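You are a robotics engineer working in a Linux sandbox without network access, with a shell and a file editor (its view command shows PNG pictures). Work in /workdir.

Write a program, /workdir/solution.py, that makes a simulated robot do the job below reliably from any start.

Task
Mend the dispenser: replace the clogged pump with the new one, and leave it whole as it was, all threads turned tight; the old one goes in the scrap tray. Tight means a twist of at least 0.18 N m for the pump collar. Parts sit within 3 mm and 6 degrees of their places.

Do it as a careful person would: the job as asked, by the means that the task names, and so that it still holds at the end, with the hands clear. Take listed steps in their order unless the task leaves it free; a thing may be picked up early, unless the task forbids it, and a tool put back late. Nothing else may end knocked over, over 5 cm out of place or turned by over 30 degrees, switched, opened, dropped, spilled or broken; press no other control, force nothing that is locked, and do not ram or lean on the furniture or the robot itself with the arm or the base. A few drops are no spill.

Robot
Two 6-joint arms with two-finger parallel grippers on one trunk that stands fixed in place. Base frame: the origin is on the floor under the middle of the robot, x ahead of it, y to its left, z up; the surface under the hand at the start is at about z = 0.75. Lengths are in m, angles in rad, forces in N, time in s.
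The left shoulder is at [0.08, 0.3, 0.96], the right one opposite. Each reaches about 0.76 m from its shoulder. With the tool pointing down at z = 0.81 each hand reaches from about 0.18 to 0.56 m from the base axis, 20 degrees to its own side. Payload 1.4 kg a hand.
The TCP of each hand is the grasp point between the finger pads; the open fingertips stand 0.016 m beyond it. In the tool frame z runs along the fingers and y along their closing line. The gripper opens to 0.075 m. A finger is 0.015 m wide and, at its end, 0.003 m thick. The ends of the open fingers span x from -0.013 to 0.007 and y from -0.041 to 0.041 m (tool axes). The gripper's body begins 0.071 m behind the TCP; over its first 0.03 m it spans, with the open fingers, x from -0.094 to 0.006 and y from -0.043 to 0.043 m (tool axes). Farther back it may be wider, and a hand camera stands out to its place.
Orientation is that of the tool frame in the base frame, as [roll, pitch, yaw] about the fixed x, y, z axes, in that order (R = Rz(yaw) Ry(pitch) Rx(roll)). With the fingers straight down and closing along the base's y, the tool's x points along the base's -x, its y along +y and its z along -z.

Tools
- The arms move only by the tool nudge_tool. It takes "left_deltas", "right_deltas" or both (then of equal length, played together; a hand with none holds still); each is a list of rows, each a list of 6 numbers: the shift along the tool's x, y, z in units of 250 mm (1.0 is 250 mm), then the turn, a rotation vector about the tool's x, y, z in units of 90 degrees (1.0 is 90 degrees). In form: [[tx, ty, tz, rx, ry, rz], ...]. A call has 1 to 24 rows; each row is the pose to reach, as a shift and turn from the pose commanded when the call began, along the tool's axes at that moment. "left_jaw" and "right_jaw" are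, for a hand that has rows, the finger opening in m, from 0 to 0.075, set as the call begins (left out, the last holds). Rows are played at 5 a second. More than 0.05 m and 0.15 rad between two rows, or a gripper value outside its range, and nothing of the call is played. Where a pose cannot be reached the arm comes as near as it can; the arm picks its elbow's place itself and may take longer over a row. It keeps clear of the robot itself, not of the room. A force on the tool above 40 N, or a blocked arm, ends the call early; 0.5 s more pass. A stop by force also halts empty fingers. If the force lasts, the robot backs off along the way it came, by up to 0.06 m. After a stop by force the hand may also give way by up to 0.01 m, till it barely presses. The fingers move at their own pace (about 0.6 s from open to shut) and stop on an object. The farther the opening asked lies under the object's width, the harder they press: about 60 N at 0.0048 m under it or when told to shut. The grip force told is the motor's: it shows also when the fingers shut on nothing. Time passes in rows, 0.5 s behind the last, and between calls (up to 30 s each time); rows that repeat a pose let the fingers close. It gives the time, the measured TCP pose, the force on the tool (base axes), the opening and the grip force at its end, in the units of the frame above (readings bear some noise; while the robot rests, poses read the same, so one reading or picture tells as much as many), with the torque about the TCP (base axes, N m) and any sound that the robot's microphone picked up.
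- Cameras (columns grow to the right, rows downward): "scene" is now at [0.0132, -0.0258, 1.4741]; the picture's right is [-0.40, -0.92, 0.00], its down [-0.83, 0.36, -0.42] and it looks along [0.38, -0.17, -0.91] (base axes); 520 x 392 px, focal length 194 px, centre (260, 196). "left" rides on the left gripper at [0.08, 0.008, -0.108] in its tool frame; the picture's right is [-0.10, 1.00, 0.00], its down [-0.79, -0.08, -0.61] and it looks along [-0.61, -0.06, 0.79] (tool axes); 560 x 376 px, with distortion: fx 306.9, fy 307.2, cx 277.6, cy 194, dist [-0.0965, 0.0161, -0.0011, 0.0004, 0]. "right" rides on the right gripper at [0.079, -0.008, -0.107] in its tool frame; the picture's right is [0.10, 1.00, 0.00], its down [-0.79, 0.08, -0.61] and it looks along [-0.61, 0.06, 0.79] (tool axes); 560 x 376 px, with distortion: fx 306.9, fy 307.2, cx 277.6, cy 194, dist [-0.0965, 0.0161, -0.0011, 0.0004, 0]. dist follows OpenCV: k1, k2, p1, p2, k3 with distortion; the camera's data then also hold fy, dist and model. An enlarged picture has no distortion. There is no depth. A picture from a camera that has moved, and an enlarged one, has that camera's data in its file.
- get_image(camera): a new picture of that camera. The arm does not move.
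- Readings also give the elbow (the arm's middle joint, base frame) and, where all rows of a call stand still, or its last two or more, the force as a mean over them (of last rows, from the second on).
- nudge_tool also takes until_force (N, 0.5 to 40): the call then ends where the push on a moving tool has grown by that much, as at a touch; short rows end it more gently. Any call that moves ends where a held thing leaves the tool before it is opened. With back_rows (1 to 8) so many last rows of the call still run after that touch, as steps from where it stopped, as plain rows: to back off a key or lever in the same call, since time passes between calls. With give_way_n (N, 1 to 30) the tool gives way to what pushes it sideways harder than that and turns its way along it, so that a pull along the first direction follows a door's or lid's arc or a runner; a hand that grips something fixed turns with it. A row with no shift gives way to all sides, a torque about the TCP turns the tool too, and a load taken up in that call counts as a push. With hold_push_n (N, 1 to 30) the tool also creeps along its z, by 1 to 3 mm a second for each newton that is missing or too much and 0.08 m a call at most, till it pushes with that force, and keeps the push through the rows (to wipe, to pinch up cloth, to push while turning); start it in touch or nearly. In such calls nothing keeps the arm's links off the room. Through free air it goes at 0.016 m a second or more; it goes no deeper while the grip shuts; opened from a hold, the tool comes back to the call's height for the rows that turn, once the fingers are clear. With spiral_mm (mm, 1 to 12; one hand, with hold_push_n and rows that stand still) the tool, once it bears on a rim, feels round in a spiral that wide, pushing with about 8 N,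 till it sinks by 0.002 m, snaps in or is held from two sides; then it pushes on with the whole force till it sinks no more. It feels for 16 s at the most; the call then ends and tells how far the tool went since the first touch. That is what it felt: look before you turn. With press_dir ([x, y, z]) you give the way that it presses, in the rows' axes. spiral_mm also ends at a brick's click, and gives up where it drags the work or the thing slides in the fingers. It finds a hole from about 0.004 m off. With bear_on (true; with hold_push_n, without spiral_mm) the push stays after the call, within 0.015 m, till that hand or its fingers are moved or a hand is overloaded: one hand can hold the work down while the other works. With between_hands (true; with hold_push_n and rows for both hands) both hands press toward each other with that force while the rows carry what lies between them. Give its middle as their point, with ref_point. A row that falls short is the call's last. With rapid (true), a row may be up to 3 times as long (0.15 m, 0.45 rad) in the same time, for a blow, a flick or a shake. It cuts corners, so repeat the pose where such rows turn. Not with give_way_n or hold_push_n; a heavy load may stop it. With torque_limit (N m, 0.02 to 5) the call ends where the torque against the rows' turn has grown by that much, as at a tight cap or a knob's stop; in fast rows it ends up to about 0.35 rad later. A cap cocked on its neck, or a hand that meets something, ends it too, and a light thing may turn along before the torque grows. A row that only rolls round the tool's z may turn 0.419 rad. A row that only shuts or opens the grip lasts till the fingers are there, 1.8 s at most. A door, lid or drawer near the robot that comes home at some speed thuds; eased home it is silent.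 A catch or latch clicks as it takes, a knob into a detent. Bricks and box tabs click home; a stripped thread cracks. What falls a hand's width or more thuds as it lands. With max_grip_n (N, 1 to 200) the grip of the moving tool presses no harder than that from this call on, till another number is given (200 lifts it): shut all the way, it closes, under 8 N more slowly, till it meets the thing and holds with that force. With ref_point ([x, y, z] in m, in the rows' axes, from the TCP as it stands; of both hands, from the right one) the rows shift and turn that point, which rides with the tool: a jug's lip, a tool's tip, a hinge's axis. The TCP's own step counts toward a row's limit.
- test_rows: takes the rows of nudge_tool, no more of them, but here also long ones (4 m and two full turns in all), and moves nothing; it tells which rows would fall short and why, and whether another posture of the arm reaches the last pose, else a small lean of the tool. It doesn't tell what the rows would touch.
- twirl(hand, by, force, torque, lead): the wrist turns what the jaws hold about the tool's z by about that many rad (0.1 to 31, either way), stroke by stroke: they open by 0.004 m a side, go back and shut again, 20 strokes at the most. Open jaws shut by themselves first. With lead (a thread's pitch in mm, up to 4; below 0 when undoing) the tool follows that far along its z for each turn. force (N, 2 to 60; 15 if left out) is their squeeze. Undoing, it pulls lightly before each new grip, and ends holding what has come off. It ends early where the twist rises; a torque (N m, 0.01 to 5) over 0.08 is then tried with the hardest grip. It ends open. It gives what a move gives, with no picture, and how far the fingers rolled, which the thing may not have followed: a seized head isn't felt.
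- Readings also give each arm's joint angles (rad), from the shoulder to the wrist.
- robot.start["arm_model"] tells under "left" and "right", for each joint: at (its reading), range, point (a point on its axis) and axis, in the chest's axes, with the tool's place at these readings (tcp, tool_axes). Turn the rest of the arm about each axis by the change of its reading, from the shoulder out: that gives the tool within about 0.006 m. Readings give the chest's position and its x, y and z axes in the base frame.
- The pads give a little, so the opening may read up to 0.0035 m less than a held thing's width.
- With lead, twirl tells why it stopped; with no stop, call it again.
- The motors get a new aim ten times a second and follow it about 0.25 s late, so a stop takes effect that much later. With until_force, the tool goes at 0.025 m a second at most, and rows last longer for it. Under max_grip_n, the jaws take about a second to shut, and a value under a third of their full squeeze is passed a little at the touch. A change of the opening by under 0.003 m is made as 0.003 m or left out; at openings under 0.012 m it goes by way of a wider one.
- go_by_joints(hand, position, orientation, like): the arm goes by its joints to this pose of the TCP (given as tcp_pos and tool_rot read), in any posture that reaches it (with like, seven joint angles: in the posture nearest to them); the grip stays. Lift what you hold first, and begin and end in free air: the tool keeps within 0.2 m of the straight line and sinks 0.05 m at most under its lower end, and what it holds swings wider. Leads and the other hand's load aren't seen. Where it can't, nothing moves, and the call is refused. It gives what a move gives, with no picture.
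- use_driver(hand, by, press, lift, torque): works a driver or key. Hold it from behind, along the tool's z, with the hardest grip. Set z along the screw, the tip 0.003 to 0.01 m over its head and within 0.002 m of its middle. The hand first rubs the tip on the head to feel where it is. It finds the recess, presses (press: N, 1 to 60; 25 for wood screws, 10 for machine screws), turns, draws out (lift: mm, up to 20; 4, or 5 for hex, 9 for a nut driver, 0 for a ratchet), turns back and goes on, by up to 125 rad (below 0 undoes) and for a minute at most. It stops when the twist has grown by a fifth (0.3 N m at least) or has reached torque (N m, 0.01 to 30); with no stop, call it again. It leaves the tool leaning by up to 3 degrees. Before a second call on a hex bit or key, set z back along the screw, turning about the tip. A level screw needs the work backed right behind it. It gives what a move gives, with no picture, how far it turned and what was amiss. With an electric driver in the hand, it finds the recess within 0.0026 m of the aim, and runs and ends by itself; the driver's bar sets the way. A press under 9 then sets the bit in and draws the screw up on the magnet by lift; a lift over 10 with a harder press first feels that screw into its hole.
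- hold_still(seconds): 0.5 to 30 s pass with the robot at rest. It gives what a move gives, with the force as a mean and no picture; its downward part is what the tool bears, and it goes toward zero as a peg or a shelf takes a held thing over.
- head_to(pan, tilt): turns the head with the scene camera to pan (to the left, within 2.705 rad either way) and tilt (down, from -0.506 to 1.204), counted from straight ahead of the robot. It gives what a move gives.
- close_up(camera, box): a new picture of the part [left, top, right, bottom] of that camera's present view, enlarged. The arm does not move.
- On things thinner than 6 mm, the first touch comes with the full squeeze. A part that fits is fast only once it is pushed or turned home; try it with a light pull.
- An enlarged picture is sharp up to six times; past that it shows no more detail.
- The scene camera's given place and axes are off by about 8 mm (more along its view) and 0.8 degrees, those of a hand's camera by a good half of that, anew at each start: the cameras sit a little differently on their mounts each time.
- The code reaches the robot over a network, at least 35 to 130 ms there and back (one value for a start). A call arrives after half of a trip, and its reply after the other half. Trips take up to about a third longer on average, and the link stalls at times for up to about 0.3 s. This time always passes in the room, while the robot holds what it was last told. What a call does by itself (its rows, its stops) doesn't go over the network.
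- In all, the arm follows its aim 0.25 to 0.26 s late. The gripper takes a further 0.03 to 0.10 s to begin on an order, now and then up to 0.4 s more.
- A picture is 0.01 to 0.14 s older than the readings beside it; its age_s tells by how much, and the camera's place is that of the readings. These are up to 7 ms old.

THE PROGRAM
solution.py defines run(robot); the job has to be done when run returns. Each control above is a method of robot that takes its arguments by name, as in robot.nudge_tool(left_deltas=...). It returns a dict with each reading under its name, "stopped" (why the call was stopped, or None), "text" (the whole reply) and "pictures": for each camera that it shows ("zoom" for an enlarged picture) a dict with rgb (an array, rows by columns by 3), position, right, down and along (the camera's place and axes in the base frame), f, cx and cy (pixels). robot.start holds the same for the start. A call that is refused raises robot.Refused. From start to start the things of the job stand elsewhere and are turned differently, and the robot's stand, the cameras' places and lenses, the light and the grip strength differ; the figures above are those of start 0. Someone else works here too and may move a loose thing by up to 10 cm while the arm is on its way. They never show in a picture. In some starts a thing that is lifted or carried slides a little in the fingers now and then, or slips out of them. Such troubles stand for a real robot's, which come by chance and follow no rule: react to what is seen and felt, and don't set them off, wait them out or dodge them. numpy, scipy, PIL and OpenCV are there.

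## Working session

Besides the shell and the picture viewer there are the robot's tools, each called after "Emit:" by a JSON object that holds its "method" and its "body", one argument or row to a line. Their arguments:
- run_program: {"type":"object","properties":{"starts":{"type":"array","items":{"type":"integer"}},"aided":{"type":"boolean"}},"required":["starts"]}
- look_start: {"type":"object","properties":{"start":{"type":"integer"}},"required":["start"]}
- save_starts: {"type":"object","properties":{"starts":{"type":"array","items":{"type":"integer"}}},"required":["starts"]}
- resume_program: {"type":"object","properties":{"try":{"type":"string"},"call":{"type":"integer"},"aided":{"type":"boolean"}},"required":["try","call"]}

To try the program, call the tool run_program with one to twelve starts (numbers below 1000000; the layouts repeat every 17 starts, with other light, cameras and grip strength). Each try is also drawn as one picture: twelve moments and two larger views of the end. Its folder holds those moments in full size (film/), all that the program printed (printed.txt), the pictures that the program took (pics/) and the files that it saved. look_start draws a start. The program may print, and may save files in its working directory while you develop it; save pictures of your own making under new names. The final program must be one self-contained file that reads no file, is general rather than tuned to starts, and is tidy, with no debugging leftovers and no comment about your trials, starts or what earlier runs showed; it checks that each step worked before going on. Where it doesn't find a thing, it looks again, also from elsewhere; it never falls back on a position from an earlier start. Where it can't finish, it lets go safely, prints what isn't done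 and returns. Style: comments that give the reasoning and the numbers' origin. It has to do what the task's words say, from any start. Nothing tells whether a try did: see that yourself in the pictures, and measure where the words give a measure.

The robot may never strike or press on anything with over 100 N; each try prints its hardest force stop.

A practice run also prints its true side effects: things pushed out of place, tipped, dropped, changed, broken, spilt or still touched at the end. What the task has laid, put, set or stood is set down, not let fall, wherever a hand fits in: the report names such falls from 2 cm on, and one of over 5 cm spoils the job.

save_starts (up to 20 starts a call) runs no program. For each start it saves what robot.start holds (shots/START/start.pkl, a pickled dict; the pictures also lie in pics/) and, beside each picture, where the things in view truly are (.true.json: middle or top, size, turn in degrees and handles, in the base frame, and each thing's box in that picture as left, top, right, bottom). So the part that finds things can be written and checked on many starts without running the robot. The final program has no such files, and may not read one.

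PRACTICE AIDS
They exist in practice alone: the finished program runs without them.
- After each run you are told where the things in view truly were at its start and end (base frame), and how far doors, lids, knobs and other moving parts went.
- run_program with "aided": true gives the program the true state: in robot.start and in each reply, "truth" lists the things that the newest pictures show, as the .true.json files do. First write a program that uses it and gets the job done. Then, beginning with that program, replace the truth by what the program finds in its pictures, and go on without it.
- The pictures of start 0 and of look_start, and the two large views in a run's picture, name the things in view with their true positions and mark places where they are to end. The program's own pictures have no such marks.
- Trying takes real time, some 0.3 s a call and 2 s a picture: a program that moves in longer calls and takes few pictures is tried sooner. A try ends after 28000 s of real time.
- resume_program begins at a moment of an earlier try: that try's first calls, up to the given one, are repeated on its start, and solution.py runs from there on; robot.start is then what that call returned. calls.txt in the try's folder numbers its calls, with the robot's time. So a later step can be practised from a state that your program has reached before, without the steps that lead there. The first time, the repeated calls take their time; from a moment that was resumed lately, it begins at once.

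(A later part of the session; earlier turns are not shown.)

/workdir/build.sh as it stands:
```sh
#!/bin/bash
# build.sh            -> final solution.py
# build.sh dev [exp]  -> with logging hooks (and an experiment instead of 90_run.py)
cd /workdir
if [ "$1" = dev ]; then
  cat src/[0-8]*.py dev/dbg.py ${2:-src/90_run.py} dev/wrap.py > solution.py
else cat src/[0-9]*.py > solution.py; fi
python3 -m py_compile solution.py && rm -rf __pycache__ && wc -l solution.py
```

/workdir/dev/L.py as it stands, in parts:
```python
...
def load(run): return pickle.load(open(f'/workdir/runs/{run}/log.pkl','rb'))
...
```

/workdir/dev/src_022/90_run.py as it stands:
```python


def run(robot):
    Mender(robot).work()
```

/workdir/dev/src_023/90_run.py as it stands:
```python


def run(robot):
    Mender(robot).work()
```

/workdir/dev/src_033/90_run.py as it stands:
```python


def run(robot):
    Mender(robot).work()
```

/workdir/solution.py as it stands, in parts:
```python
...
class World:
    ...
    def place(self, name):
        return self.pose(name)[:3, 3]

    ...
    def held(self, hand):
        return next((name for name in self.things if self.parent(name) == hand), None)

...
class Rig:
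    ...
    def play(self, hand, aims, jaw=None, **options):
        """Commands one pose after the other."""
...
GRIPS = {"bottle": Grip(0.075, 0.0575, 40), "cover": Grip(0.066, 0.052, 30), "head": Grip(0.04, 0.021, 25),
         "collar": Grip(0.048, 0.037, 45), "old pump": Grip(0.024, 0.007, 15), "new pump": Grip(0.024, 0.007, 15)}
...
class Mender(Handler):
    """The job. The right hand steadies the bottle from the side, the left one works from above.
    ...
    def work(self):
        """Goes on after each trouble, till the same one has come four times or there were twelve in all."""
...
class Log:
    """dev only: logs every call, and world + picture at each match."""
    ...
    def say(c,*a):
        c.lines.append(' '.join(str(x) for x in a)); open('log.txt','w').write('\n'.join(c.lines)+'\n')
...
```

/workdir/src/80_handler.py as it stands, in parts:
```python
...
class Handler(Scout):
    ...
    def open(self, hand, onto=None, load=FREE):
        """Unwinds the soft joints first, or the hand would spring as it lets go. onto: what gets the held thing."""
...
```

```bash
cd /workdir; grep -H "slipped" runs/0[123]*/printed.txt | cut -c1-120 | sort | uniq -c; ls runs | sed 's/_.*//' | sort | uniq -c | awk '$1>1' | tr '\n' ' '
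```

```text
      1 runs/026_start11/printed.txt:the head slipped out of the left hand; looking again
      2 006       6 015       4 020       8 021       8 022      12 023      12 026      12 030       8 033 # NOTES (dev)
```

```bash
cd /workdir
cat > dev/slip.py <<'E'

import zlib
PARTS=['old pump','new pump','head','collar','cover','new pump']
def run(robot):
    rng=np.random.default_rng(zlib.crc32(robot.start['pictures']['scene']['rgb'].tobytes()))
    part=PARTS[rng.integers(len(PARTS))]; count=[int(rng.integers(3 if 'pump' in part else 5))]; frac=rng.uniform(.3,.9)
    m=Mender(robot); play=m.play
    def p(hand,aims,jaw=None,**o):
        if m.world.held(hand)==part and len(aims)>=6 and count[0]>=0:
            count[0]-=1
            if count[0]<0:
                k=int(frac*(len(aims)-2)); play(hand,aims[:k],jaw,**o)
                Log.say('!! DROP',part,np.round(m.world.place(part),3)); print('DROP',part,np.round(m.world.place(part),3))
                play(hand,[aims[k]],min(GRIPS[part].width+.012,.075)); play(hand,[aims[k]],0)
                return play(hand,aims[k:],jaw,**o)
        return play(hand,aims,jaw,**o)
    m.play=p; m.work()
E
./build.sh dev dev/slip.py; cat dev/sum.sh
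```

```text
2384 solution.py
#!/bin/bash
# sum.sh RUN : troubles, sounds and seats of all tries of a run
for d in /workdir/runs/$1*; do echo "== $(basename $d) $(grep -c . $d/calls.txt) calls"; grep -E '^!!|heard|Error|stopped|out of reach' $d/log.txt | grep -Ev 'heard: (pop|snap) *$' | sed -e 's/, /,/g; s/\.0,/,/g' | cut -c1-${2:-260} | head -${3:-8}; done
```

Emit:
{"method": "run_program", "body": {
  "starts": [0,1,2,3,4,5,6,7,8,9],
  "aided": true
}}

```text
start 0: the program ran to its end; ended at 3 s after 2 calls; force stops 0; side effects: none; picture: runs/042_start0/film.png
truly, at the start (base frame, m): hand wash dispenser middle [0.384, -0.127, 0.81], turned -57.0 degrees; new pump middle [0.422, 0.195, 0.826], turned -82.0 degrees; pump head middle [0.38, -0.129, 0.904], turned -57.0 degrees; pump collar middle [0.384, -0.127, 0.867], turned -57.0 degrees; dust cover middle [0.384, -0.127, 0.884], turned -57.0 degrees; disp scrap top [0.345, -0.354, 0.754], turned -127.0 degrees; scrap tray middle [0.345, -0.354, 0.759], turned -127.0 degrees; green spares tray middle [0.422, 0.195, 0.793], turned -82.0 degrees; crumpled wet wipe middle [0.594, -0.326, 0.762], its own corners [[0.528, -0.287, 0.778], [0.56, -0.363, 0.753], [0.63, -0.38, 0.77], [0.619, -0.283, 0.753]], 54% lying open; pack of wet wipes middle [0.64, -0.442, 0.759]; plastic basket middle [0.673, -0.393, 0.788], turned -90.0 degrees; folded wet wipe middle [0.708, -0.32, 0.755], its own corners [[0.675, -0.282, 0.753], [0.674, -0.282, 0.753], [0.675, -0.283, 0.754], [0.676, -0.282, 0.754]], 27% lying open; leaflet middle [0.634, -0.027, 0.883], turned -85.0 degrees
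truly, at the end (base frame, m): hand wash dispenser middle [0.384, -0.127, 0.81], turned -57.0 degrees; new pump middle [0.422, 0.195, 0.826], turned -82.0 degrees; pump head middle [0.38, -0.129, 0.904], turned -57.0 degrees; pump collar middle [0.384, -0.127, 0.867], turned -57.0 degrees; dust cover middle [0.384, -0.127, 0.884], turned -57.0 degrees; clogged pump middle [0.384, -0.127, 0.839], turned -57.0 degrees; disp scrap top [0.345, -0.354, 0.754], turned -127.0 degrees; green spares tray middle [0.422, 0.195, 0.793], turned -82.0 degrees; scrap tray middle [0.345, -0.354, 0.759], turned -127.0 degrees; crumpled wet wipe middle [0.594, -0.326, 0.762], its own corners [[0.528, -0.287, 0.778], [0.56, -0.363, 0.753], [0.63, -0.38, 0.77], [0.619, -0.283, 0.753]], 54% lying open; fresh wet wipe middle [0.64, -0.441, 0.76], its own corners [[0.564, -0.422, 0.76], [0.565, -0.46, 0.76], [0.715, -0.46, 0.76], [0.714, -0.422, 0.76]], 65% lying open; pack of wet wipes middle [0.64, -0.442, 0.759]; plastic basket middle [0.673, -0.393, 0.788], turned -90.0 degrees; leaflet middle [0.634, -0.027, 0.883], turned -85.0 degrees; folded wet wipe middle [0.708, -0.32, 0.755], its own corners [[0.675, -0.282, 0.753], [0.674, -0.282, 0.753], [0.675, -0.283, 0.754], [0.676, -0.282, 0.754]], 27% lying open
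y: _run(robot)
         ~~~~^^^^^^^
  File "solution.py", line 2378, in run
    m.play=p; m.work()
              ~~~~~~^^
  File "solution.py", line 1744, in work
    self.survey()
    ~~~~~~~~~~~^^
  File "solution.py", line 2337, in g
    Log.say('>>',label,'@%d'%Log.n,'t%.0f'%self.world.readings.get('t',0)); Log.states.setdefault(Log.n,pickle.dumps(dict(state_of(self),base=Log.base)))
                                                                                                        ~~~~~~~~~~~~^^^^^^^^^^^^^^^^^^^^^^^^^^^^^^^^^^^^
AttributeError: Can't get local object 'run.<locals>.p'

start 1: the program ran to its end; ended at 3 s after 2 calls; force stops 0; side effects: none; picture: runs/042_start1/film.png
truly, at the start (base frame, m): hand wash dispenser middle [0.407, 0.029, 0.81], turned -51.0 degrees; new pump middle [0.49, 0.33, 0.826], turned -56.0 degrees; pump head middle [0.404, 0.027, 0.904], turned -51.0 degrees; pump collar middle [0.407, 0.029, 0.867], turned -51.0 degrees; dust cover middle [0.407, 0.029, 0.884], turned -51.0 degrees; disp scrap top [0.433, -0.36, 0.754], turned -69.0 degrees; scrap tray middle [0.433, -0.36, 0.759], turned -69.0 degrees; green spares tray middle [0.49, 0.33, 0.793], turned -56.0 degrees; crumpled wet wipe middle [0.694, -0.226, 0.762], its own corners [[0.628, -0.187, 0.778], [0.66, -0.263, 0.753], [0.73, -0.28, 0.77], [0.719, -0.183, 0.753]], 54% lying open; fresh wet wipe middle [0.74, -0.341, 0.76], its own corners [[0.664, -0.322, 0.76], [0.665, -0.36, 0.76], [0.815, -0.36, 0.76], [0.814, -0.322, 0.76]], 65% lying open; pack of wet wipes middle [0.74, -0.342, 0.759]; plastic basket middle [0.773, -0.293, 0.788], turned -90.0 degrees; leaflet middle [0.75, 0.085, 0.883], turned -85.0 degrees; folded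 wet wipe middle [0.808, -0.22, 0.755], its own corners [[0.775, -0.182, 0.753], [0.774, -0.182, 0.753], [0.775, -0.183, 0.754], [0.776, -0.182, 0.754]], 27% lying open; dish cloth middle [0.643, -0.642, 0.751], its own corners [[0.548, -0.543, 0.751], [0.543, -0.731, 0.751], [0.731, -0.738, 0.751], [0.737, -0.55, 0.751]], 100% lying open
truly, at the end (base frame, m): hand wash dispenser middle [0.407, 0.029, 0.81], turned -51.0 degrees; new pump middle [0.49, 0.33, 0.826], turned -56.0 degrees; pump head middle [0.404, 0.027, 0.904], turned -51.0 degrees; pump collar middle [0.407, 0.029, 0.867], turned -51.0 degrees; dust cover middle [0.407, 0.029, 0.884], turned -51.0 degrees; disp scrap top [0.433, -0.36, 0.754], turned -69.0 degrees; scrap tray middle [0.433, -0.36, 0.759], turned -69.0 degrees; green spares tray middle [0.49, 0.33, 0.793], turned -56.0 degrees; crumpled wet wipe middle [0.694, -0.226, 0.762], its own corners [[0.628, -0.187, 0.778], [0.66, -0.263, 0.753], [0.73, -0.28, 0.77], [0.719, -0.183, 0.753]], 54% lying open; fresh wet wipe middle [0.74, -0.341, 0.76], its own corners [[0.664, -0.322, 0.76], [0.665, -0.36, 0.76], [0.815, -0.36, 0.76], [0.814, -0.322, 0.76]], 65% lying open; pack of wet wipes middle [0.74, -0.342, 0.759]; plastic basket middle [0.773, -0.293, 0.788], turned -90.0 degrees; leaflet middle [0.75, 0.085, 0.883], turned -85.0 degrees
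y: _run(robot)
         ~~~~^^^^^^^
  File "solution.py", line 2378, in run
    m.play=p; m.work()
              ~~~~~~^^
  File "solution.py", line 1744, in work
    self.survey()
    ~~~~~~~~~~~^^
  File "solution.py", line 2337, in g
    Log.say('>>',label,'@%d'%Log.n,'t%.0f'%self.world.readings.get('t',0)); Log.states.setdefault(Log.n,pickle.dumps(dict(state_of(self),base=Log.base)))
                                                                                                        ~~~~~~~~~~~~^^^^^^^^^^^^^^^^^^^^^^^^^^^^^^^^^^^^
AttributeError: Can't get local object 'run.<locals>.p'

start 2: the program ran to its end; ended at 3 s after 2 calls; force stops 0; side effects: none; picture: runs/042_start2/film.png
truly, at the start (base frame, m): hand wash dispenser middle [0.459, 0.171, 0.81], turned -164.0 degrees; new pump middle [0.447, 0.327, 0.826], turned -67.0 degrees; pump head middle [0.458, 0.175, 0.904], turned -164.0 degrees; pump collar middle [0.459, 0.171, 0.867], turned -164.0 degrees; dust cover middle [0.459, 0.171, 0.884], turned -164.0 degrees; clogged pump middle [0.459, 0.171, 0.839], turned -164.0 degrees; disp scrap top [0.367, -0.294, 0.754], turned -105.0 degrees; green spares tray middle [0.446, 0.327, 0.793], turned -67.0 degrees; scrap tray middle [0.367, -0.294, 0.759], turned -105.0 degrees; crumpled wet wipe middle [0.644, -0.226, 0.762], its own corners [[0.578, -0.187, 0.778], [0.61, -0.263, 0.753], [0.68, -0.28, 0.77], [0.669, -0.183, 0.753]], 54% lying open; fresh wet wipe middle [0.69, -0.341, 0.76], its own corners [[0.614, -0.322, 0.76], [0.615, -0.36, 0.76], [0.765, -0.36, 0.76], [0.764, -0.322, 0.76]], 65% lying open; pack of wet wipes middle [0.69, -0.342, 0.759]; plastic basket middle [0.723, -0.293, 0.788], turned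 -90.0 degrees; leaflet middle [0.719, 0.16, 0.883], turned -90.0 degrees; folded wet wipe middle [0.758, -0.22, 0.755], its own corners [[0.725, -0.182, 0.753], [0.724, -0.182, 0.753], [0.725, -0.183, 0.754], [0.726, -0.182, 0.754]], 27% lying open; dish cloth middle [0.593, -0.642, 0.751], its own corners [[0.498, -0.543, 0.751], [0.493, -0.731, 0.751], [0.681, -0.738, 0.751], [0.687, -0.55, 0.751]], 100% lying open
truly, at the end (base frame, m): hand wash dispenser middle [0.459, 0.171, 0.81], turned -164.0 degrees; new pump middle [0.447, 0.327, 0.826], turned -67.0 degrees; pump head middle [0.458, 0.175, 0.904], turned -164.0 degrees; pump collar middle [0.459, 0.171, 0.867], turned -164.0 degrees; dust cover middle [0.459, 0.171, 0.884], turned -164.0 degrees; clogged pump middle [0.459, 0.171, 0.839], turned -164.0 degrees; disp scrap top [0.367, -0.294, 0.754], turned -105.0 degrees; green spares tray middle [0.446, 0.327, 0.793], turned -67.0 degrees; scrap tray middle [0.367, -0.294, 0.759], turned -105.0 degrees; crumpled wet wipe middle [0.644, -0.226, 0.762], its own corners [[0.578, -0.187, 0.778], [0.61, -0.263, 0.753], [0.68, -0.28, 0.77], [0.669, -0.183, 0.753]], 54% lying open; fresh wet wipe middle [0.69, -0.341, 0.76], its own corners [[0.614, -0.322, 0.76], [0.615, -0.36, 0.76], [0.765, -0.36, 0.76], [0.764, -0.322, 0.76]], 65% lying open; pack of wet wipes middle [0.69, -0.342, 0.759]; leaflet middle [0.719, 0.16, 0.883], turned -90.0 degrees; plastic basket middle [0.723, -0.293, 0.788], turned -90.0 degrees; folded wet wipe middle [0.758, -0.22, 0.755], its own corners [[0.725, -0.182, 0.753], [0.724, -0.182, 0.753], [0.725, -0.183, 0.754], [0.726, -0.182, 0.754]], 27% lying open; dish cloth middle [0.593, -0.642, 0.751], its own corners [[0.498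, -0.543, 0.751], [0.493, -0.731, 0.751], [0.681, -0.738, 0.751], [0.687, -0.55, 0.751]], 100% lying open
y: _run(robot)
         ~~~~^^^^^^^
  File "solution.py", line 2378, in run
    m.play=p; m.work()
              ~~~~~~^^
  File "solution.py", line 1744, in work
    self.survey()
    ~~~~~~~~~~~^^
  File "solution.py", line 2337, in g
    Log.say('>>',label,'@%d'%Log.n,'t%.0f'%self.world.readings.get('t',0)); Log.states.setdefault(Log.n,pickle.dumps(dict(state_of(self),base=Log.base)))
                                                                                                        ~~~~~~~~~~~~^^^^^^^^^^^^^^^^^^^^^^^^^^^^^^^^^^^^
AttributeError: Can't get local object 'run.<locals>.p'

start 3: the program ran to its end; ended at 3 s after 2 calls; force stops 0; side effects: none; picture: runs/042_start3/film.png
truly, at the start (base frame, m): hand wash dispenser middle [0.434, -0.132, 0.81], turned -73.0 degrees; new pump middle [0.547, 0.206, 0.826], turned -64.0 degrees; pump head middle [0.43, -0.133, 0.904], turned -73.0 degrees; pump collar middle [0.434, -0.132, 0.867], turned -73.0 degrees; dust cover middle [0.434, -0.132, 0.884], turned -73.0 degrees; clogged pump middle [0.434, -0.132, 0.839], turned -73.0 degrees; disp scrap top [0.478, -0.396, 0.754], turned -74.0 degrees; scrap tray middle [0.478, -0.396, 0.759], turned -74.0 degrees; green spares tray middle [0.547, 0.206, 0.793], turned -64.0 degrees; crumpled wet wipe middle [0.694, -0.326, 0.762], its own corners [[0.628, -0.287, 0.778], [0.66, -0.363, 0.753], [0.73, -0.38, 0.77], [0.719, -0.283, 0.753]], 54% lying open; pack of wet wipes middle [0.74, -0.442, 0.759]; plastic basket middle [0.773, -0.393, 0.788], turned -90.0 degrees; folded wet wipe middle [0.808, -0.32, 0.755], its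 own corners [[0.775, -0.282, 0.753], [0.774, -0.282, 0.753], [0.775, -0.283, 0.754], [0.776, -0.282, 0.754]], 27% lying open; leaflet middle [0.754, 0.03, 0.883], turned -93.0 degrees
truly, at the end (base frame, m): hand wash dispenser middle [0.434, -0.132, 0.81], turned -73.0 degrees; new pump middle [0.547, 0.206, 0.826], turned -64.0 degrees; pump head middle [0.43, -0.133, 0.904], turned -73.0 degrees; pump collar middle [0.434, -0.132, 0.867], turned -73.0 degrees; dust cover middle [0.434, -0.132, 0.884], turned -73.0 degrees; clogged pump middle [0.434, -0.132, 0.839], turned -73.0 degrees; disp scrap top [0.478, -0.396, 0.754], turned -74.0 degrees; scrap tray middle [0.478, -0.396, 0.759], turned -74.0 degrees; green spares tray middle [0.547, 0.206, 0.793], turned -64.0 degrees; crumpled wet wipe middle [0.694, -0.326, 0.762], its own corners [[0.628, -0.287, 0.778], [0.66, -0.363, 0.753], [0.73, -0.38, 0.77], [0.719, -0.283, 0.753]], 54% lying open; pack of wet wipes middle [0.74, -0.442, 0.759]; plastic basket middle [0.773, -0.393, 0.788], turned -90.0 degrees
y: _run(robot)
         ~~~~^^^^^^^
  File "solution.py", line 2378, in run
    m.play=p; m.work()
              ~~~~~~^^
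  File "solution.py", line 1744, in work
    self.survey()
    ~~~~~~~~~~~^^
  File "solution.py", line 2337, in g
    Log.say('>>',label,'@%d'%Log.n,'t%.0f'%self.world.readings.get('t',0)); Log.states.setdefault(Log.n,pickle.dumps(dict(state_of(self),base=Log.base)))
                                                                                                        ~~~~~~~~~~~~^^^^^^^^^^^^^^^^^^^^^^^^^^^^^^^^^^^^
AttributeError: Can't get local object 'run.<locals>.p'

start 4: the program ran to its end; ended at 3 s after 2 calls; force stops 0; side effects: none; picture: runs/042_start4/film.png
truly, at the start (base frame, m): hand wash dispenser middle [0.5, 0.136, 0.81], turned -47.0 degrees; pump head middle [0.496, 0.133, 0.904], turned -47.0 degrees; pump collar middle [0.5, 0.136, 0.867], turned -47.0 degrees; dust cover middle [0.5, 0.136, 0.884], turned -47.0 degrees; clogged pump middle [0.5, 0.136, 0.839], turned -47.0 degrees; disp scrap top [0.452, -0.176, 0.754], turned -101.0 degrees; green spares tray middle [0.508, 0.401, 0.793], turned -125.0 degrees; scrap tray middle [0.452, -0.176, 0.759], turned -101.0 degrees; leaflet middle [0.724, 0.231, 0.883], turned -88.0 degrees; crumpled wet wipe middle [0.694, -0.176, 0.762], its own corners [[0.628, -0.137, 0.778], [0.66, -0.213, 0.753], [0.73, -0.23, 0.77], [0.719, -0.133, 0.753]], 54% lying open; fresh wet wipe middle [0.74, -0.291, 0.76], its own corners [[0.664, -0.272, 0.76], [0.665, -0.31, 0.76], [0.815, -0.31, 0.76], [0.814, -0.272, 0.76]], 65% lying open; pack of wet wipes middle [0.74, -0.292, 0.759]; plastic basket middle [0.773, -0.243, 0.788], turned -90.0 degrees; dish cloth middle [0.643, -0.592, 0.751], its own corners [[0.548, -0.493, 0.751], [0.543, -0.681, 0.751], [0.731, -0.688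, 0.751], [0.737, -0.5, 0.751]], 100% lying open; folded wet wipe middle [0.808, -0.17, 0.755], its own corners [[0.775, -0.132, 0.753], [0.774, -0.132, 0.753], [0.775, -0.133, 0.754], [0.776, -0.132, 0.754]], 27% lying open
truly, at the end (base frame, m): hand wash dispenser middle [0.5, 0.136, 0.81], turned -47.0 degrees; pump head middle [0.496, 0.133, 0.904], turned -47.0 degrees; pump collar middle [0.5, 0.136, 0.867], turned -47.0 degrees; dust cover middle [0.5, 0.136, 0.884], turned -47.0 degrees; clogged pump middle [0.5, 0.136, 0.839], turned -47.0 degrees; disp scrap top [0.452, -0.176, 0.754], turned -101.0 degrees; green spares tray middle [0.508, 0.401, 0.793], turned -125.0 degrees; scrap tray middle [0.452, -0.176, 0.759], turned -101.0 degrees; leaflet middle [0.724, 0.231, 0.883], turned -88.0 degrees; crumpled wet wipe middle [0.694, -0.176, 0.762], its own corners [[0.628, -0.137, 0.778], [0.66, -0.213, 0.753], [0.73, -0.23, 0.77], [0.719, -0.133, 0.753]], 54% lying open; fresh wet wipe middle [0.74, -0.291, 0.76], its own corners [[0.664, -0.272, 0.76], [0.665, -0.31, 0.76], [0.815, -0.31, 0.76], [0.814, -0.272, 0.76]], 65% lying open; pack of wet wipes middle [0.74, -0.292, 0.759]; plastic basket middle [0.773, -0.243, 0.788], turned -90.0 degrees; dish cloth middle [0.643, -0.592, 0.751], its own corners [[0.548, -0.493, 0.751], [0.543, -0.681, 0.751], [0.731, -0.688, 0.751], [0.737, -0.5, 0.751]], 100% lying open
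y: _run(robot)
         ~~~~^^^^^^^
  File "solution.py", line 2378, in run
    m.play=p; m.work()
              ~~~~~~^^
  File "solution.py", line 1744, in work
    self.survey()
    ~~~~~~~~~~~^^
  File "solution.py", line 2337, in g
    Log.say('>>',label,'@%d'%Log.n,'t%.0f'%self.world.readings.get('t',0)); Log.states.setdefault(Log.n,pickle.dumps(dict(state_of(self),base=Log.base)))
                                                                                                        ~~~~~~~~~~~~^^^^^^^^^^^^^^^^^^^^^^^^^^^^^^^^^^^^
AttributeError: Can't get local object 'run.<locals>.p'

start 5: the program ran to its end; ended at 3 s after 2 calls; force stops 0; side effects: none; picture: runs/042_start5/film.png
truly, at the start (base frame, m): hand wash dispenser middle [0.435, 0.193, 0.81], turned -123.0 degrees; new pump middle [0.483, 0.355, 0.826], turned -76.0 degrees; pump head middle [0.432, 0.195, 0.904], turned -123.0 degrees; pump collar middle [0.435, 0.193, 0.867], turned -123.0 degrees; dust cover middle [0.435, 0.193, 0.884], turned -123.0 degrees; clogged pump middle [0.435, 0.193, 0.839], turned -123.0 degrees; disp scrap top [0.457, -0.265, 0.754], turned -91.0 degrees; green spares tray middle [0.483, 0.354, 0.793], turned -76.0 degrees; scrap tray middle [0.457, -0.265, 0.759], turned -91.0 degrees; crumpled wet wipe middle [0.644, -0.226, 0.762], its own corners [[0.578, -0.187, 0.778], [0.61, -0.263, 0.753], [0.68, -0.28, 0.77], [0.669, -0.183, 0.753]], 54% lying open; fresh wet wipe middle [0.69, -0.341, 0.76], its own corners [[0.614, -0.322, 0.76], [0.615, -0.36, 0.76], [0.765, -0.36, 0.76], [0.764, -0.322, 0.76]], 65% lying open; pack of wet wipes middle [0.69, -0.342, 0.759]; leaflet middle [0.693, 0.123, 0.883], turned -87.0 degrees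; plastic basket middle [0.723, -0.293, 0.788], turned -90.0 degrees; folded wet wipe middle [0.758, -0.22, 0.755], its own corners [[0.725, -0.182, 0.753], [0.724, -0.182, 0.753], [0.725, -0.183, 0.754], [0.726, -0.182, 0.754]], 27% lying open; dish cloth middle [0.593, -0.642, 0.751], its own corners [[0.498, -0.543, 0.751], [0.493, -0.731, 0.751], [0.681, -0.738, 0.751], [0.687, -0.55, 0.751]], 100% lying open
truly, at the end (base frame, m): hand wash dispenser middle [0.435, 0.193, 0.81], turned -123.0 degrees; new pump middle [0.483, 0.355, 0.826], turned -76.0 degrees; pump head middle [0.432, 0.195, 0.904], turned -123.0 degrees; pump collar middle [0.435, 0.193, 0.867], turned -123.0 degrees; dust cover middle [0.435, 0.193, 0.884], turned -123.0 degrees; clogged pump middle [0.435, 0.193, 0.839], turned -123.0 degrees; disp scrap top [0.457, -0.265, 0.754], turned -91.0 degrees; green spares tray middle [0.483, 0.354, 0.793], turned -76.0 degrees; scrap tray middle [0.457, -0.265, 0.759], turned -91.0 degrees; crumpled wet wipe middle [0.644, -0.226, 0.762], its own corners [[0.578, -0.187, 0.778], [0.61, -0.263, 0.753], [0.68, -0.28, 0.77], [0.669, -0.183, 0.753]], 54% lying open; fresh wet wipe middle [0.69, -0.341, 0.76], its own corners [[0.614, -0.322, 0.76], [0.615, -0.36, 0.76], [0.765, -0.36, 0.76], [0.764, -0.322, 0.76]], 65% lying open; pack of wet wipes middle [0.69, -0.342, 0.759]; leaflet middle [0.693, 0.123, 0.883], turned -87.0 degrees; plastic basket middle [0.723, -0.293, 0.788], turned -90.0 degrees; folded wet wipe middle [0.758, -0.22, 0.755], its own corners [[0.725, -0.182, 0.753], [0.724, -0.182, 0.753], [0.725, -0.183, 0.754], [0.726, -0.182, 0.754]], 27% lying open; dish cloth middle [0.593, -0.642, 0.751], its own corners [[0.498, -0.543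, 0.751], [0.493, -0.731, 0.751], [0.681, -0.738, 0.751], [0.687, -0.55, 0.751]], 100% lying open
y: _run(robot)
         ~~~~^^^^^^^
  File "solution.py", line 2378, in run
    m.play=p; m.work()
              ~~~~~~^^
  File "solution.py", line 1744, in work
    self.survey()
    ~~~~~~~~~~~^^
  File "solution.py", line 2337, in g
    Log.say('>>',label,'@%d'%Log.n,'t%.0f'%self.world.readings.get('t',0)); Log.states.setdefault(Log.n,pickle.dumps(dict(state_of(self),base=Log.base)))
                                                                                                        ~~~~~~~~~~~~^^^^^^^^^^^^^^^^^^^^^^^^^^^^^^^^^^^^
AttributeError: Can't get local object 'run.<locals>.p'

start 6: the program ran to its end; ended at 3 s after 2 calls; force stops 0; side effects: none; picture: runs/042_start6/film.png
truly, at the start (base frame, m): hand wash dispenser middle [0.408, 0.053, 0.81], turned -99.0 degrees; new pump middle [0.451, 0.292, 0.826], turned -67.0 degrees; pump head middle [0.404, 0.054, 0.904], turned -99.0 degrees; pump collar middle [0.408, 0.053, 0.867], turned -99.0 degrees; dust cover middle [0.408, 0.053, 0.884], turned -99.0 degrees; disp scrap top [0.37, -0.369, 0.754], turned -59.0 degrees; green spares tray middle [0.451, 0.292, 0.793], turned -67.0 degrees; scrap tray middle [0.37, -0.369, 0.759], turned -59.0 degrees; crumpled wet wipe middle [0.644, -0.276, 0.762], its own corners [[0.578, -0.237, 0.778], [0.61, -0.313, 0.753], [0.68, -0.33, 0.77], [0.669, -0.233, 0.753]], 54% lying open; fresh wet wipe middle [0.69, -0.391, 0.76], its own corners [[0.614, -0.372, 0.76], [0.615, -0.41, 0.76], [0.765, -0.41, 0.76], [0.764, -0.372, 0.76]], 65% lying open; pack of wet wipes middle [0.69, -0.392, 0.759]; leaflet middle [0.678, 0.12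, 0.883], turned -93.0 degrees; plastic basket middle [0.723, -0.343, 0.788], turned -90.0 degrees; folded wet wipe middle [0.758, -0.27, 0.755], its own corners [[0.725, -0.232, 0.753], [0.724, -0.232, 0.753], [0.725, -0.233, 0.754], [0.726, -0.232, 0.754]], 27% lying open
truly, at the end (base frame, m): hand wash dispenser middle [0.408, 0.053, 0.81], turned -99.0 degrees; new pump middle [0.451, 0.292, 0.826], turned -67.0 degrees; pump head middle [0.404, 0.054, 0.904], turned -99.0 degrees; pump collar middle [0.408, 0.053, 0.867], turned -99.0 degrees; dust cover middle [0.408, 0.053, 0.884], turned -99.0 degrees; disp scrap top [0.37, -0.369, 0.754], turned -59.0 degrees; green spares tray middle [0.451, 0.292, 0.793], turned -67.0 degrees; scrap tray middle [0.37, -0.369, 0.759], turned -59.0 degrees; crumpled wet wipe middle [0.644, -0.276, 0.762], its own corners [[0.578, -0.237, 0.778], [0.61, -0.313, 0.753], [0.68, -0.33, 0.77], [0.669, -0.233, 0.753]], 54% lying open; leaflet middle [0.678, 0.12, 0.883], turned -93.0 degrees; fresh wet wipe middle [0.69, -0.391, 0.76], its own corners [[0.614, -0.372, 0.76], [0.615, -0.41, 0.76], [0.765, -0.41, 0.76], [0.764, -0.372, 0.76]], 65% lying open; pack of wet wipes middle [0.69, -0.392, 0.759]; plastic basket middle [0.723, -0.343, 0.788], turned -90.0 degrees; folded wet wipe middle [0.758, -0.27, 0.755], its own corners [[0.725, -0.232, 0.753], [0.724, -0.232, 0.753], [0.725, -0.233, 0.754], [0.726, -0.232, 0.754]], 27% lying open
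y: _run(robot)
         ~~~~^^^^^^^
  File "solution.py", line 2378, in run
    m.play=p; m.work()
              ~~~~~~^^
  File "solution.py", line 1744, in work
    self.survey()
    ~~~~~~~~~~~^^
  File "solution.py", line 2337, in g
    Log.say('>>',label,'@%d'%Log.n,'t%.0f'%self.world.readings.get('t',0)); Log.states.setdefault(Log.n,pickle.dumps(dict(state_of(self),base=Log.base)))
                                                                                                        ~~~~~~~~~~~~^^^^^^^^^^^^^^^^^^^^^^^^^^^^^^^^^^^^
AttributeError: Can't get local object 'run.<locals>.p'

start 7: the program ran to its end; ended at 3 s after 2 calls; force stops 0; side effects: none; picture: runs/042_start7/film.png
truly, at the start (base frame, m): hand wash dispenser middle [0.3, 0.167, 0.81], turned -66.0 degrees; new pump middle [0.397, 0.393, 0.826], turned -59.0 degrees; pump head middle [0.296, 0.165, 0.904], turned -66.0 degrees; pump collar middle [0.3, 0.167, 0.867], turned -66.0 degrees; dust cover middle [0.3, 0.167, 0.884], turned -66.0 degrees; disp scrap top [0.347, -0.179, 0.754], turned -85.0 degrees; green spares tray middle [0.397, 0.393, 0.793], turned -59.0 degrees; scrap tray middle [0.347, -0.179, 0.759], turned -85.0 degrees; leaflet middle [0.648, 0.222, 0.883], turned -92.0 degrees; crumpled wet wipe middle [0.594, -0.176, 0.762], its own corners [[0.528, -0.137, 0.778], [0.56, -0.213, 0.753], [0.63, -0.23, 0.77], [0.619, -0.133, 0.753]], 54% lying open; fresh wet wipe middle [0.64, -0.291, 0.76], its own corners [[0.564, -0.272, 0.76], [0.565, -0.31, 0.76], [0.715, -0.31, 0.76], [0.714, -0.272, 0.76]], 65% lying open; pack of wet wipes middle [0.64, -0.292, 0.759]; plastic basket middle [0.673, -0.243, 0.788], turned -90.0 degrees;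 dish cloth middle [0.543, -0.592, 0.751], its own corners [[0.448, -0.493, 0.751], [0.443, -0.681, 0.751], [0.631, -0.688, 0.751], [0.637, -0.5, 0.751]], 100% lying open; folded wet wipe middle [0.708, -0.17, 0.755], its own corners [[0.675, -0.132, 0.753], [0.674, -0.132, 0.753], [0.675, -0.133, 0.754], [0.676, -0.132, 0.754]], 27% lying open; elbow rub bottle middle [0.801, 0.171, 0.815], turned -94.0 degrees
truly, at the end (base frame, m): hand wash dispenser middle [0.3, 0.167, 0.81], turned -66.0 degrees; new pump middle [0.397, 0.393, 0.826], turned -59.0 degrees; pump head middle [0.296, 0.165, 0.904], turned -66.0 degrees; pump collar middle [0.3, 0.167, 0.867], turned -66.0 degrees; dust cover middle [0.3, 0.167, 0.884], turned -66.0 degrees; disp scrap top [0.347, -0.179, 0.754], turned -85.0 degrees; green spares tray middle [0.397, 0.393, 0.793], turned -59.0 degrees; scrap tray middle [0.347, -0.179, 0.759], turned -85.0 degrees; leaflet middle [0.648, 0.222, 0.883], turned -92.0 degrees; crumpled wet wipe middle [0.594, -0.176, 0.762], its own corners [[0.528, -0.137, 0.778], [0.56, -0.213, 0.753], [0.63, -0.23, 0.77], [0.619, -0.133, 0.753]], 54% lying open; fresh wet wipe middle [0.64, -0.291, 0.76], its own corners [[0.564, -0.272, 0.76], [0.565, -0.31, 0.76], [0.715, -0.31, 0.76], [0.714, -0.272, 0.76]], 65% lying open; pack of wet wipes middle [0.64, -0.292, 0.759]; plastic basket middle [0.673, -0.243, 0.788], turned -90.0 degrees; dish cloth middle [0.543, -0.592, 0.751], its own corners [[0.448, -0.493, 0.751], [0.443, -0.681, 0.751], [0.631, -0.688, 0.751], [0.637, -0.5, 0.751]], 100% lying open; folded wet wipe middle [0.708, -0.17, 0.755], its own corners [[0.675, -0.132, 0.753], [0.674, -0.132, 0.753], [0.675, -0.133, 0.754], [0.676, -0.132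, 0.754]], 27% lying open
y: _run(robot)
         ~~~~^^^^^^^
  File "solution.py", line 2378, in run
    m.play=p; m.work()
              ~~~~~~^^
  File "solution.py", line 1744, in work
    self.survey()
    ~~~~~~~~~~~^^
  File "solution.py", line 2337, in g
    Log.say('>>',label,'@%d'%Log.n,'t%.0f'%self.world.readings.get('t',0)); Log.states.setdefault(Log.n,pickle.dumps(dict(state_of(self),base=Log.base)))
                                                                                                        ~~~~~~~~~~~~^^^^^^^^^^^^^^^^^^^^^^^^^^^^^^^^^^^^
AttributeError: Can't get local object 'run.<locals>.p'

start 8: the program ran to its end; ended at 3 s after 2 calls; force stops 0; side effects: none; picture: runs/042_start8/film.png
truly, at the start (base frame, m): hand wash dispenser middle [0.341, -0.074, 0.81], turned -81.0 degrees; new pump middle [0.409, 0.167, 0.826], turned -57.0 degrees; pump head middle [0.337, -0.074, 0.904], turned -81.0 degrees; pump collar middle [0.341, -0.074, 0.867], turned -81.0 degrees; dust cover middle [0.341, -0.074, 0.884], turned -81.0 degrees; disp scrap top [0.332, -0.357, 0.754], turned -88.0 degrees; scrap tray middle [0.332, -0.357, 0.759], turned -88.0 degrees; green spares tray middle [0.409, 0.167, 0.793], turned -57.0 degrees; crumpled wet wipe middle [0.594, -0.326, 0.762], its own corners [[0.528, -0.287, 0.778], [0.56, -0.363, 0.753], [0.63, -0.38, 0.77], [0.619, -0.283, 0.753]], 54% lying open; pack of wet wipes middle [0.64, -0.442, 0.759]; plastic basket middle [0.673, -0.393, 0.788], turned -90.0 degrees; leaflet middle [0.643, 0.093, 0.883], turned -84.0 degrees; folded wet wipe middle [0.708, -0.32, 0.755], its own corners [[0.675, -0.282, 0.753], [0.674, -0.282, 0.753], [0.675, -0.283, 0.754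], [0.676, -0.282, 0.754]], 27% lying open
truly, at the end (base frame, m): hand wash dispenser middle [0.341, -0.074, 0.81], turned -81.0 degrees; new pump middle [0.409, 0.167, 0.826], turned -57.0 degrees; pump head middle [0.337, -0.074, 0.904], turned -81.0 degrees; pump collar middle [0.341, -0.074, 0.867], turned -81.0 degrees; dust cover middle [0.341, -0.074, 0.884], turned -81.0 degrees; disp scrap top [0.332, -0.357, 0.754], turned -88.0 degrees; green spares tray middle [0.409, 0.167, 0.793], turned -57.0 degrees; scrap tray middle [0.332, -0.357, 0.759], turned -88.0 degrees; crumpled wet wipe middle [0.594, -0.326, 0.762], its own corners [[0.528, -0.287, 0.778], [0.56, -0.363, 0.753], [0.63, -0.38, 0.77], [0.619, -0.283, 0.753]], 54% lying open; leaflet middle [0.643, 0.093, 0.883], turned -84.0 degrees; fresh wet wipe middle [0.64, -0.441, 0.76], its own corners [[0.564, -0.422, 0.76], [0.565, -0.46, 0.76], [0.715, -0.46, 0.76], [0.714, -0.422, 0.76]], 65% lying open; pack of wet wipes middle [0.64, -0.442, 0.759]; plastic basket middle [0.673, -0.393, 0.788], turned -90.0 degrees; folded wet wipe middle [0.708, -0.32, 0.755], its own corners [[0.675, -0.282, 0.753], [0.674, -0.282, 0.753], [0.675, -0.283, 0.754], [0.676, -0.282, 0.754]], 27% lying open
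y: _run(robot)
         ~~~~^^^^^^^
  File "solution.py", line 2378, in run
    m.play=p; m.work()
              ~~~~~~^^
  File "solution.py", line 1744, in work
    self.survey()
    ~~~~~~~~~~~^^
  File "solution.py", line 2337, in g
    Log.say('>>',label,'@%d'%Log.n,'t%.0f'%self.world.readings.get('t',0)); Log.states.setdefault(Log.n,pickle.dumps(dict(state_of(self),base=Log.base)))
                                                                                                        ~~~~~~~~~~~~^^^^^^^^^^^^^^^^^^^^^^^^^^^^^^^^^^^^
AttributeError: Can't get local object 'run.<locals>.p'

start 9: the program ran to its end; ended at 3 s after 2 calls; force stops 0; side effects: none; picture: runs/042_start9/film.png
truly, at the start (base frame, m): hand wash dispenser middle [0.505, 0.114, 0.81], turned -49.0 degrees; new pump middle [0.553, 0.345, 0.826], turned -94.0 degrees; pump head middle [0.502, 0.112, 0.904], turned -49.0 degrees; pump collar middle [0.505, 0.114, 0.867], turned -49.0 degrees; dust cover middle [0.505, 0.114, 0.884], turned -49.0 degrees; clogged pump middle [0.505, 0.114, 0.839], turned -49.0 degrees; disp scrap top [0.493, -0.332, 0.754], turned -81.0 degrees; scrap tray middle [0.493, -0.332, 0.759], turned -81.0 degrees; green spares tray middle [0.553, 0.345, 0.793], turned -94.0 degrees; leaflet middle [0.762, 0.21, 0.883], turned -89.0 degrees; crumpled wet wipe middle [0.744, -0.226, 0.762], its own corners [[0.678, -0.187, 0.778], [0.71, -0.263, 0.753], [0.78, -0.28, 0.77], [0.769, -0.183, 0.753]], 54% lying open; fresh wet wipe middle [0.79, -0.341, 0.76], its own corners [[0.714, -0.322, 0.76], [0.715, -0.36, 0.76], [0.865, -0.36, 0.76], [0.864, -0.322, 0.76]], 65% lying open; pack of wet wipes middle [0.79, -0.342, 0.759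]; plastic basket middle [0.823, -0.293, 0.788], turned -90.0 degrees
truly, at the end (base frame, m): hand wash dispenser middle [0.505, 0.114, 0.81], turned -49.0 degrees; new pump middle [0.553, 0.345, 0.826], turned -94.0 degrees; pump head middle [0.502, 0.112, 0.904], turned -49.0 degrees; pump collar middle [0.505, 0.114, 0.867], turned -49.0 degrees; dust cover middle [0.505, 0.114, 0.884], turned -49.0 degrees; clogged pump middle [0.505, 0.114, 0.839], turned -49.0 degrees; disp scrap top [0.493, -0.332, 0.754], turned -81.0 degrees; scrap tray middle [0.493, -0.332, 0.759], turned -81.0 degrees; green spares tray middle [0.553, 0.345, 0.793], turned -94.0 degrees; leaflet middle [0.762, 0.21, 0.883], turned -89.0 degrees; crumpled wet wipe middle [0.744, -0.226, 0.762], its own corners [[0.678, -0.187, 0.778], [0.71, -0.263, 0.753], [0.78, -0.28, 0.77], [0.769, -0.183, 0.753]], 54% lying open; fresh wet wipe middle [0.79, -0.341, 0.76], its own corners [[0.714, -0.322, 0.76], [0.715, -0.36, 0.76], [0.865, -0.36, 0.76], [0.864, -0.322, 0.76]], 65% lying open; pack of wet wipes middle [0.79, -0.342, 0.759]
y: _run(robot)
         ~~~~^^^^^^^
  File "solution.py", line 2378, in run
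    m.play=p; m.work()
              ~~~~~~^^
  File "solution.py", line 1744, in work
    self.survey()
    ~~~~~~~~~~~^^
  File "solution.py", line 2337, in g
    Log.say('>>',label,'@%d'%Log.n,'t%.0f'%self.world.readings.get('t',0)); Log.states.setdefault(Log.n,pickle.dumps(dict(state_of(self),base=Log.base)))
                                                                                                        ~~~~~~~~~~~~^^^^^^^^^^^^^^^^^^^^^^^^^^^^^^^^^^^^
AttributeError: Can't get local object 'run.<locals>.p'
```

```bash
cd /workdir; cat > dev/slip.py <<'E'

import zlib
PARTS=['old pump','new pump','head','collar','cover','new pump']
def run(robot):
    rng=np.random.default_rng(zlib.crc32(robot.start['pictures']['scene']['rgb'].tobytes()))
    part=PARTS[rng.integers(len(PARTS))]; count=[int(rng.integers(3 if 'pump' in part else 5))]; frac=rng.uniform(.3,.9)
    class M(Mender):
        def play(m,hand,aims,jaw=None,**o):
            play=super().play
            if m.world.held(hand)==part and len(aims)>=6 and count[0]>=0:
                count[0]-=1
                if count[0]<0:
                    k=int(frac*(len(aims)-2)); play(hand,aims[:k],jaw,**o)
                    Log.say('!! DROP',part,np.round(m.world.place(part),3)); print('DROP',part,np.round(m.world.place(part),3))
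                    play(hand,[aims[k]],min(GRIPS[part].width+.012,.075)); play(hand,[aims[k]],0)
                    return play(hand,aims[k:],jaw,**o)
            return play(hand,aims,jaw,**o)
    M(robot).work()
E
./build.sh dev dev/slip.py; cat dev/wrap.py; python3 - <<'E'
import pickle,zlib,glob,numpy as np
PARTS=['old pump','new pump','head','collar','cover','new pump']
for k in range(17):
    try: s=pickle.load(open(f'/workdir/shots/{k}/start.pkl','rb'))
    except: continue
    rng=np.random.default_rng(zlib.crc32(s['pictures']['scene']['rgb'].tobytes()))
    part=PARTS[rng.integers(6)]; print(k,part,int(rng.integers(3 if 'pump' in part else 5)),end='; ')
E
```

```text
2385 solution.py
_run=run
def run(robot):
    try: _run(robot)
    except Exception:
        import traceback; Log.say(traceback.format_exc()); print(traceback.format_exc()[-600:])
    finally: Log.save()
0 head 0; 1 new pump 0; 2 cover 2; 3 collar 0; 4 old pump 2; 5 new pump 0; 6 cover 3; 7 old pump 1; 8 head 4; 9 head 2; 10 new pump 1; 11 cover 2; 12 new pump 2; 13 new pump 1; 14 cover 1; 15 collar 3; 16 head 3; 
```

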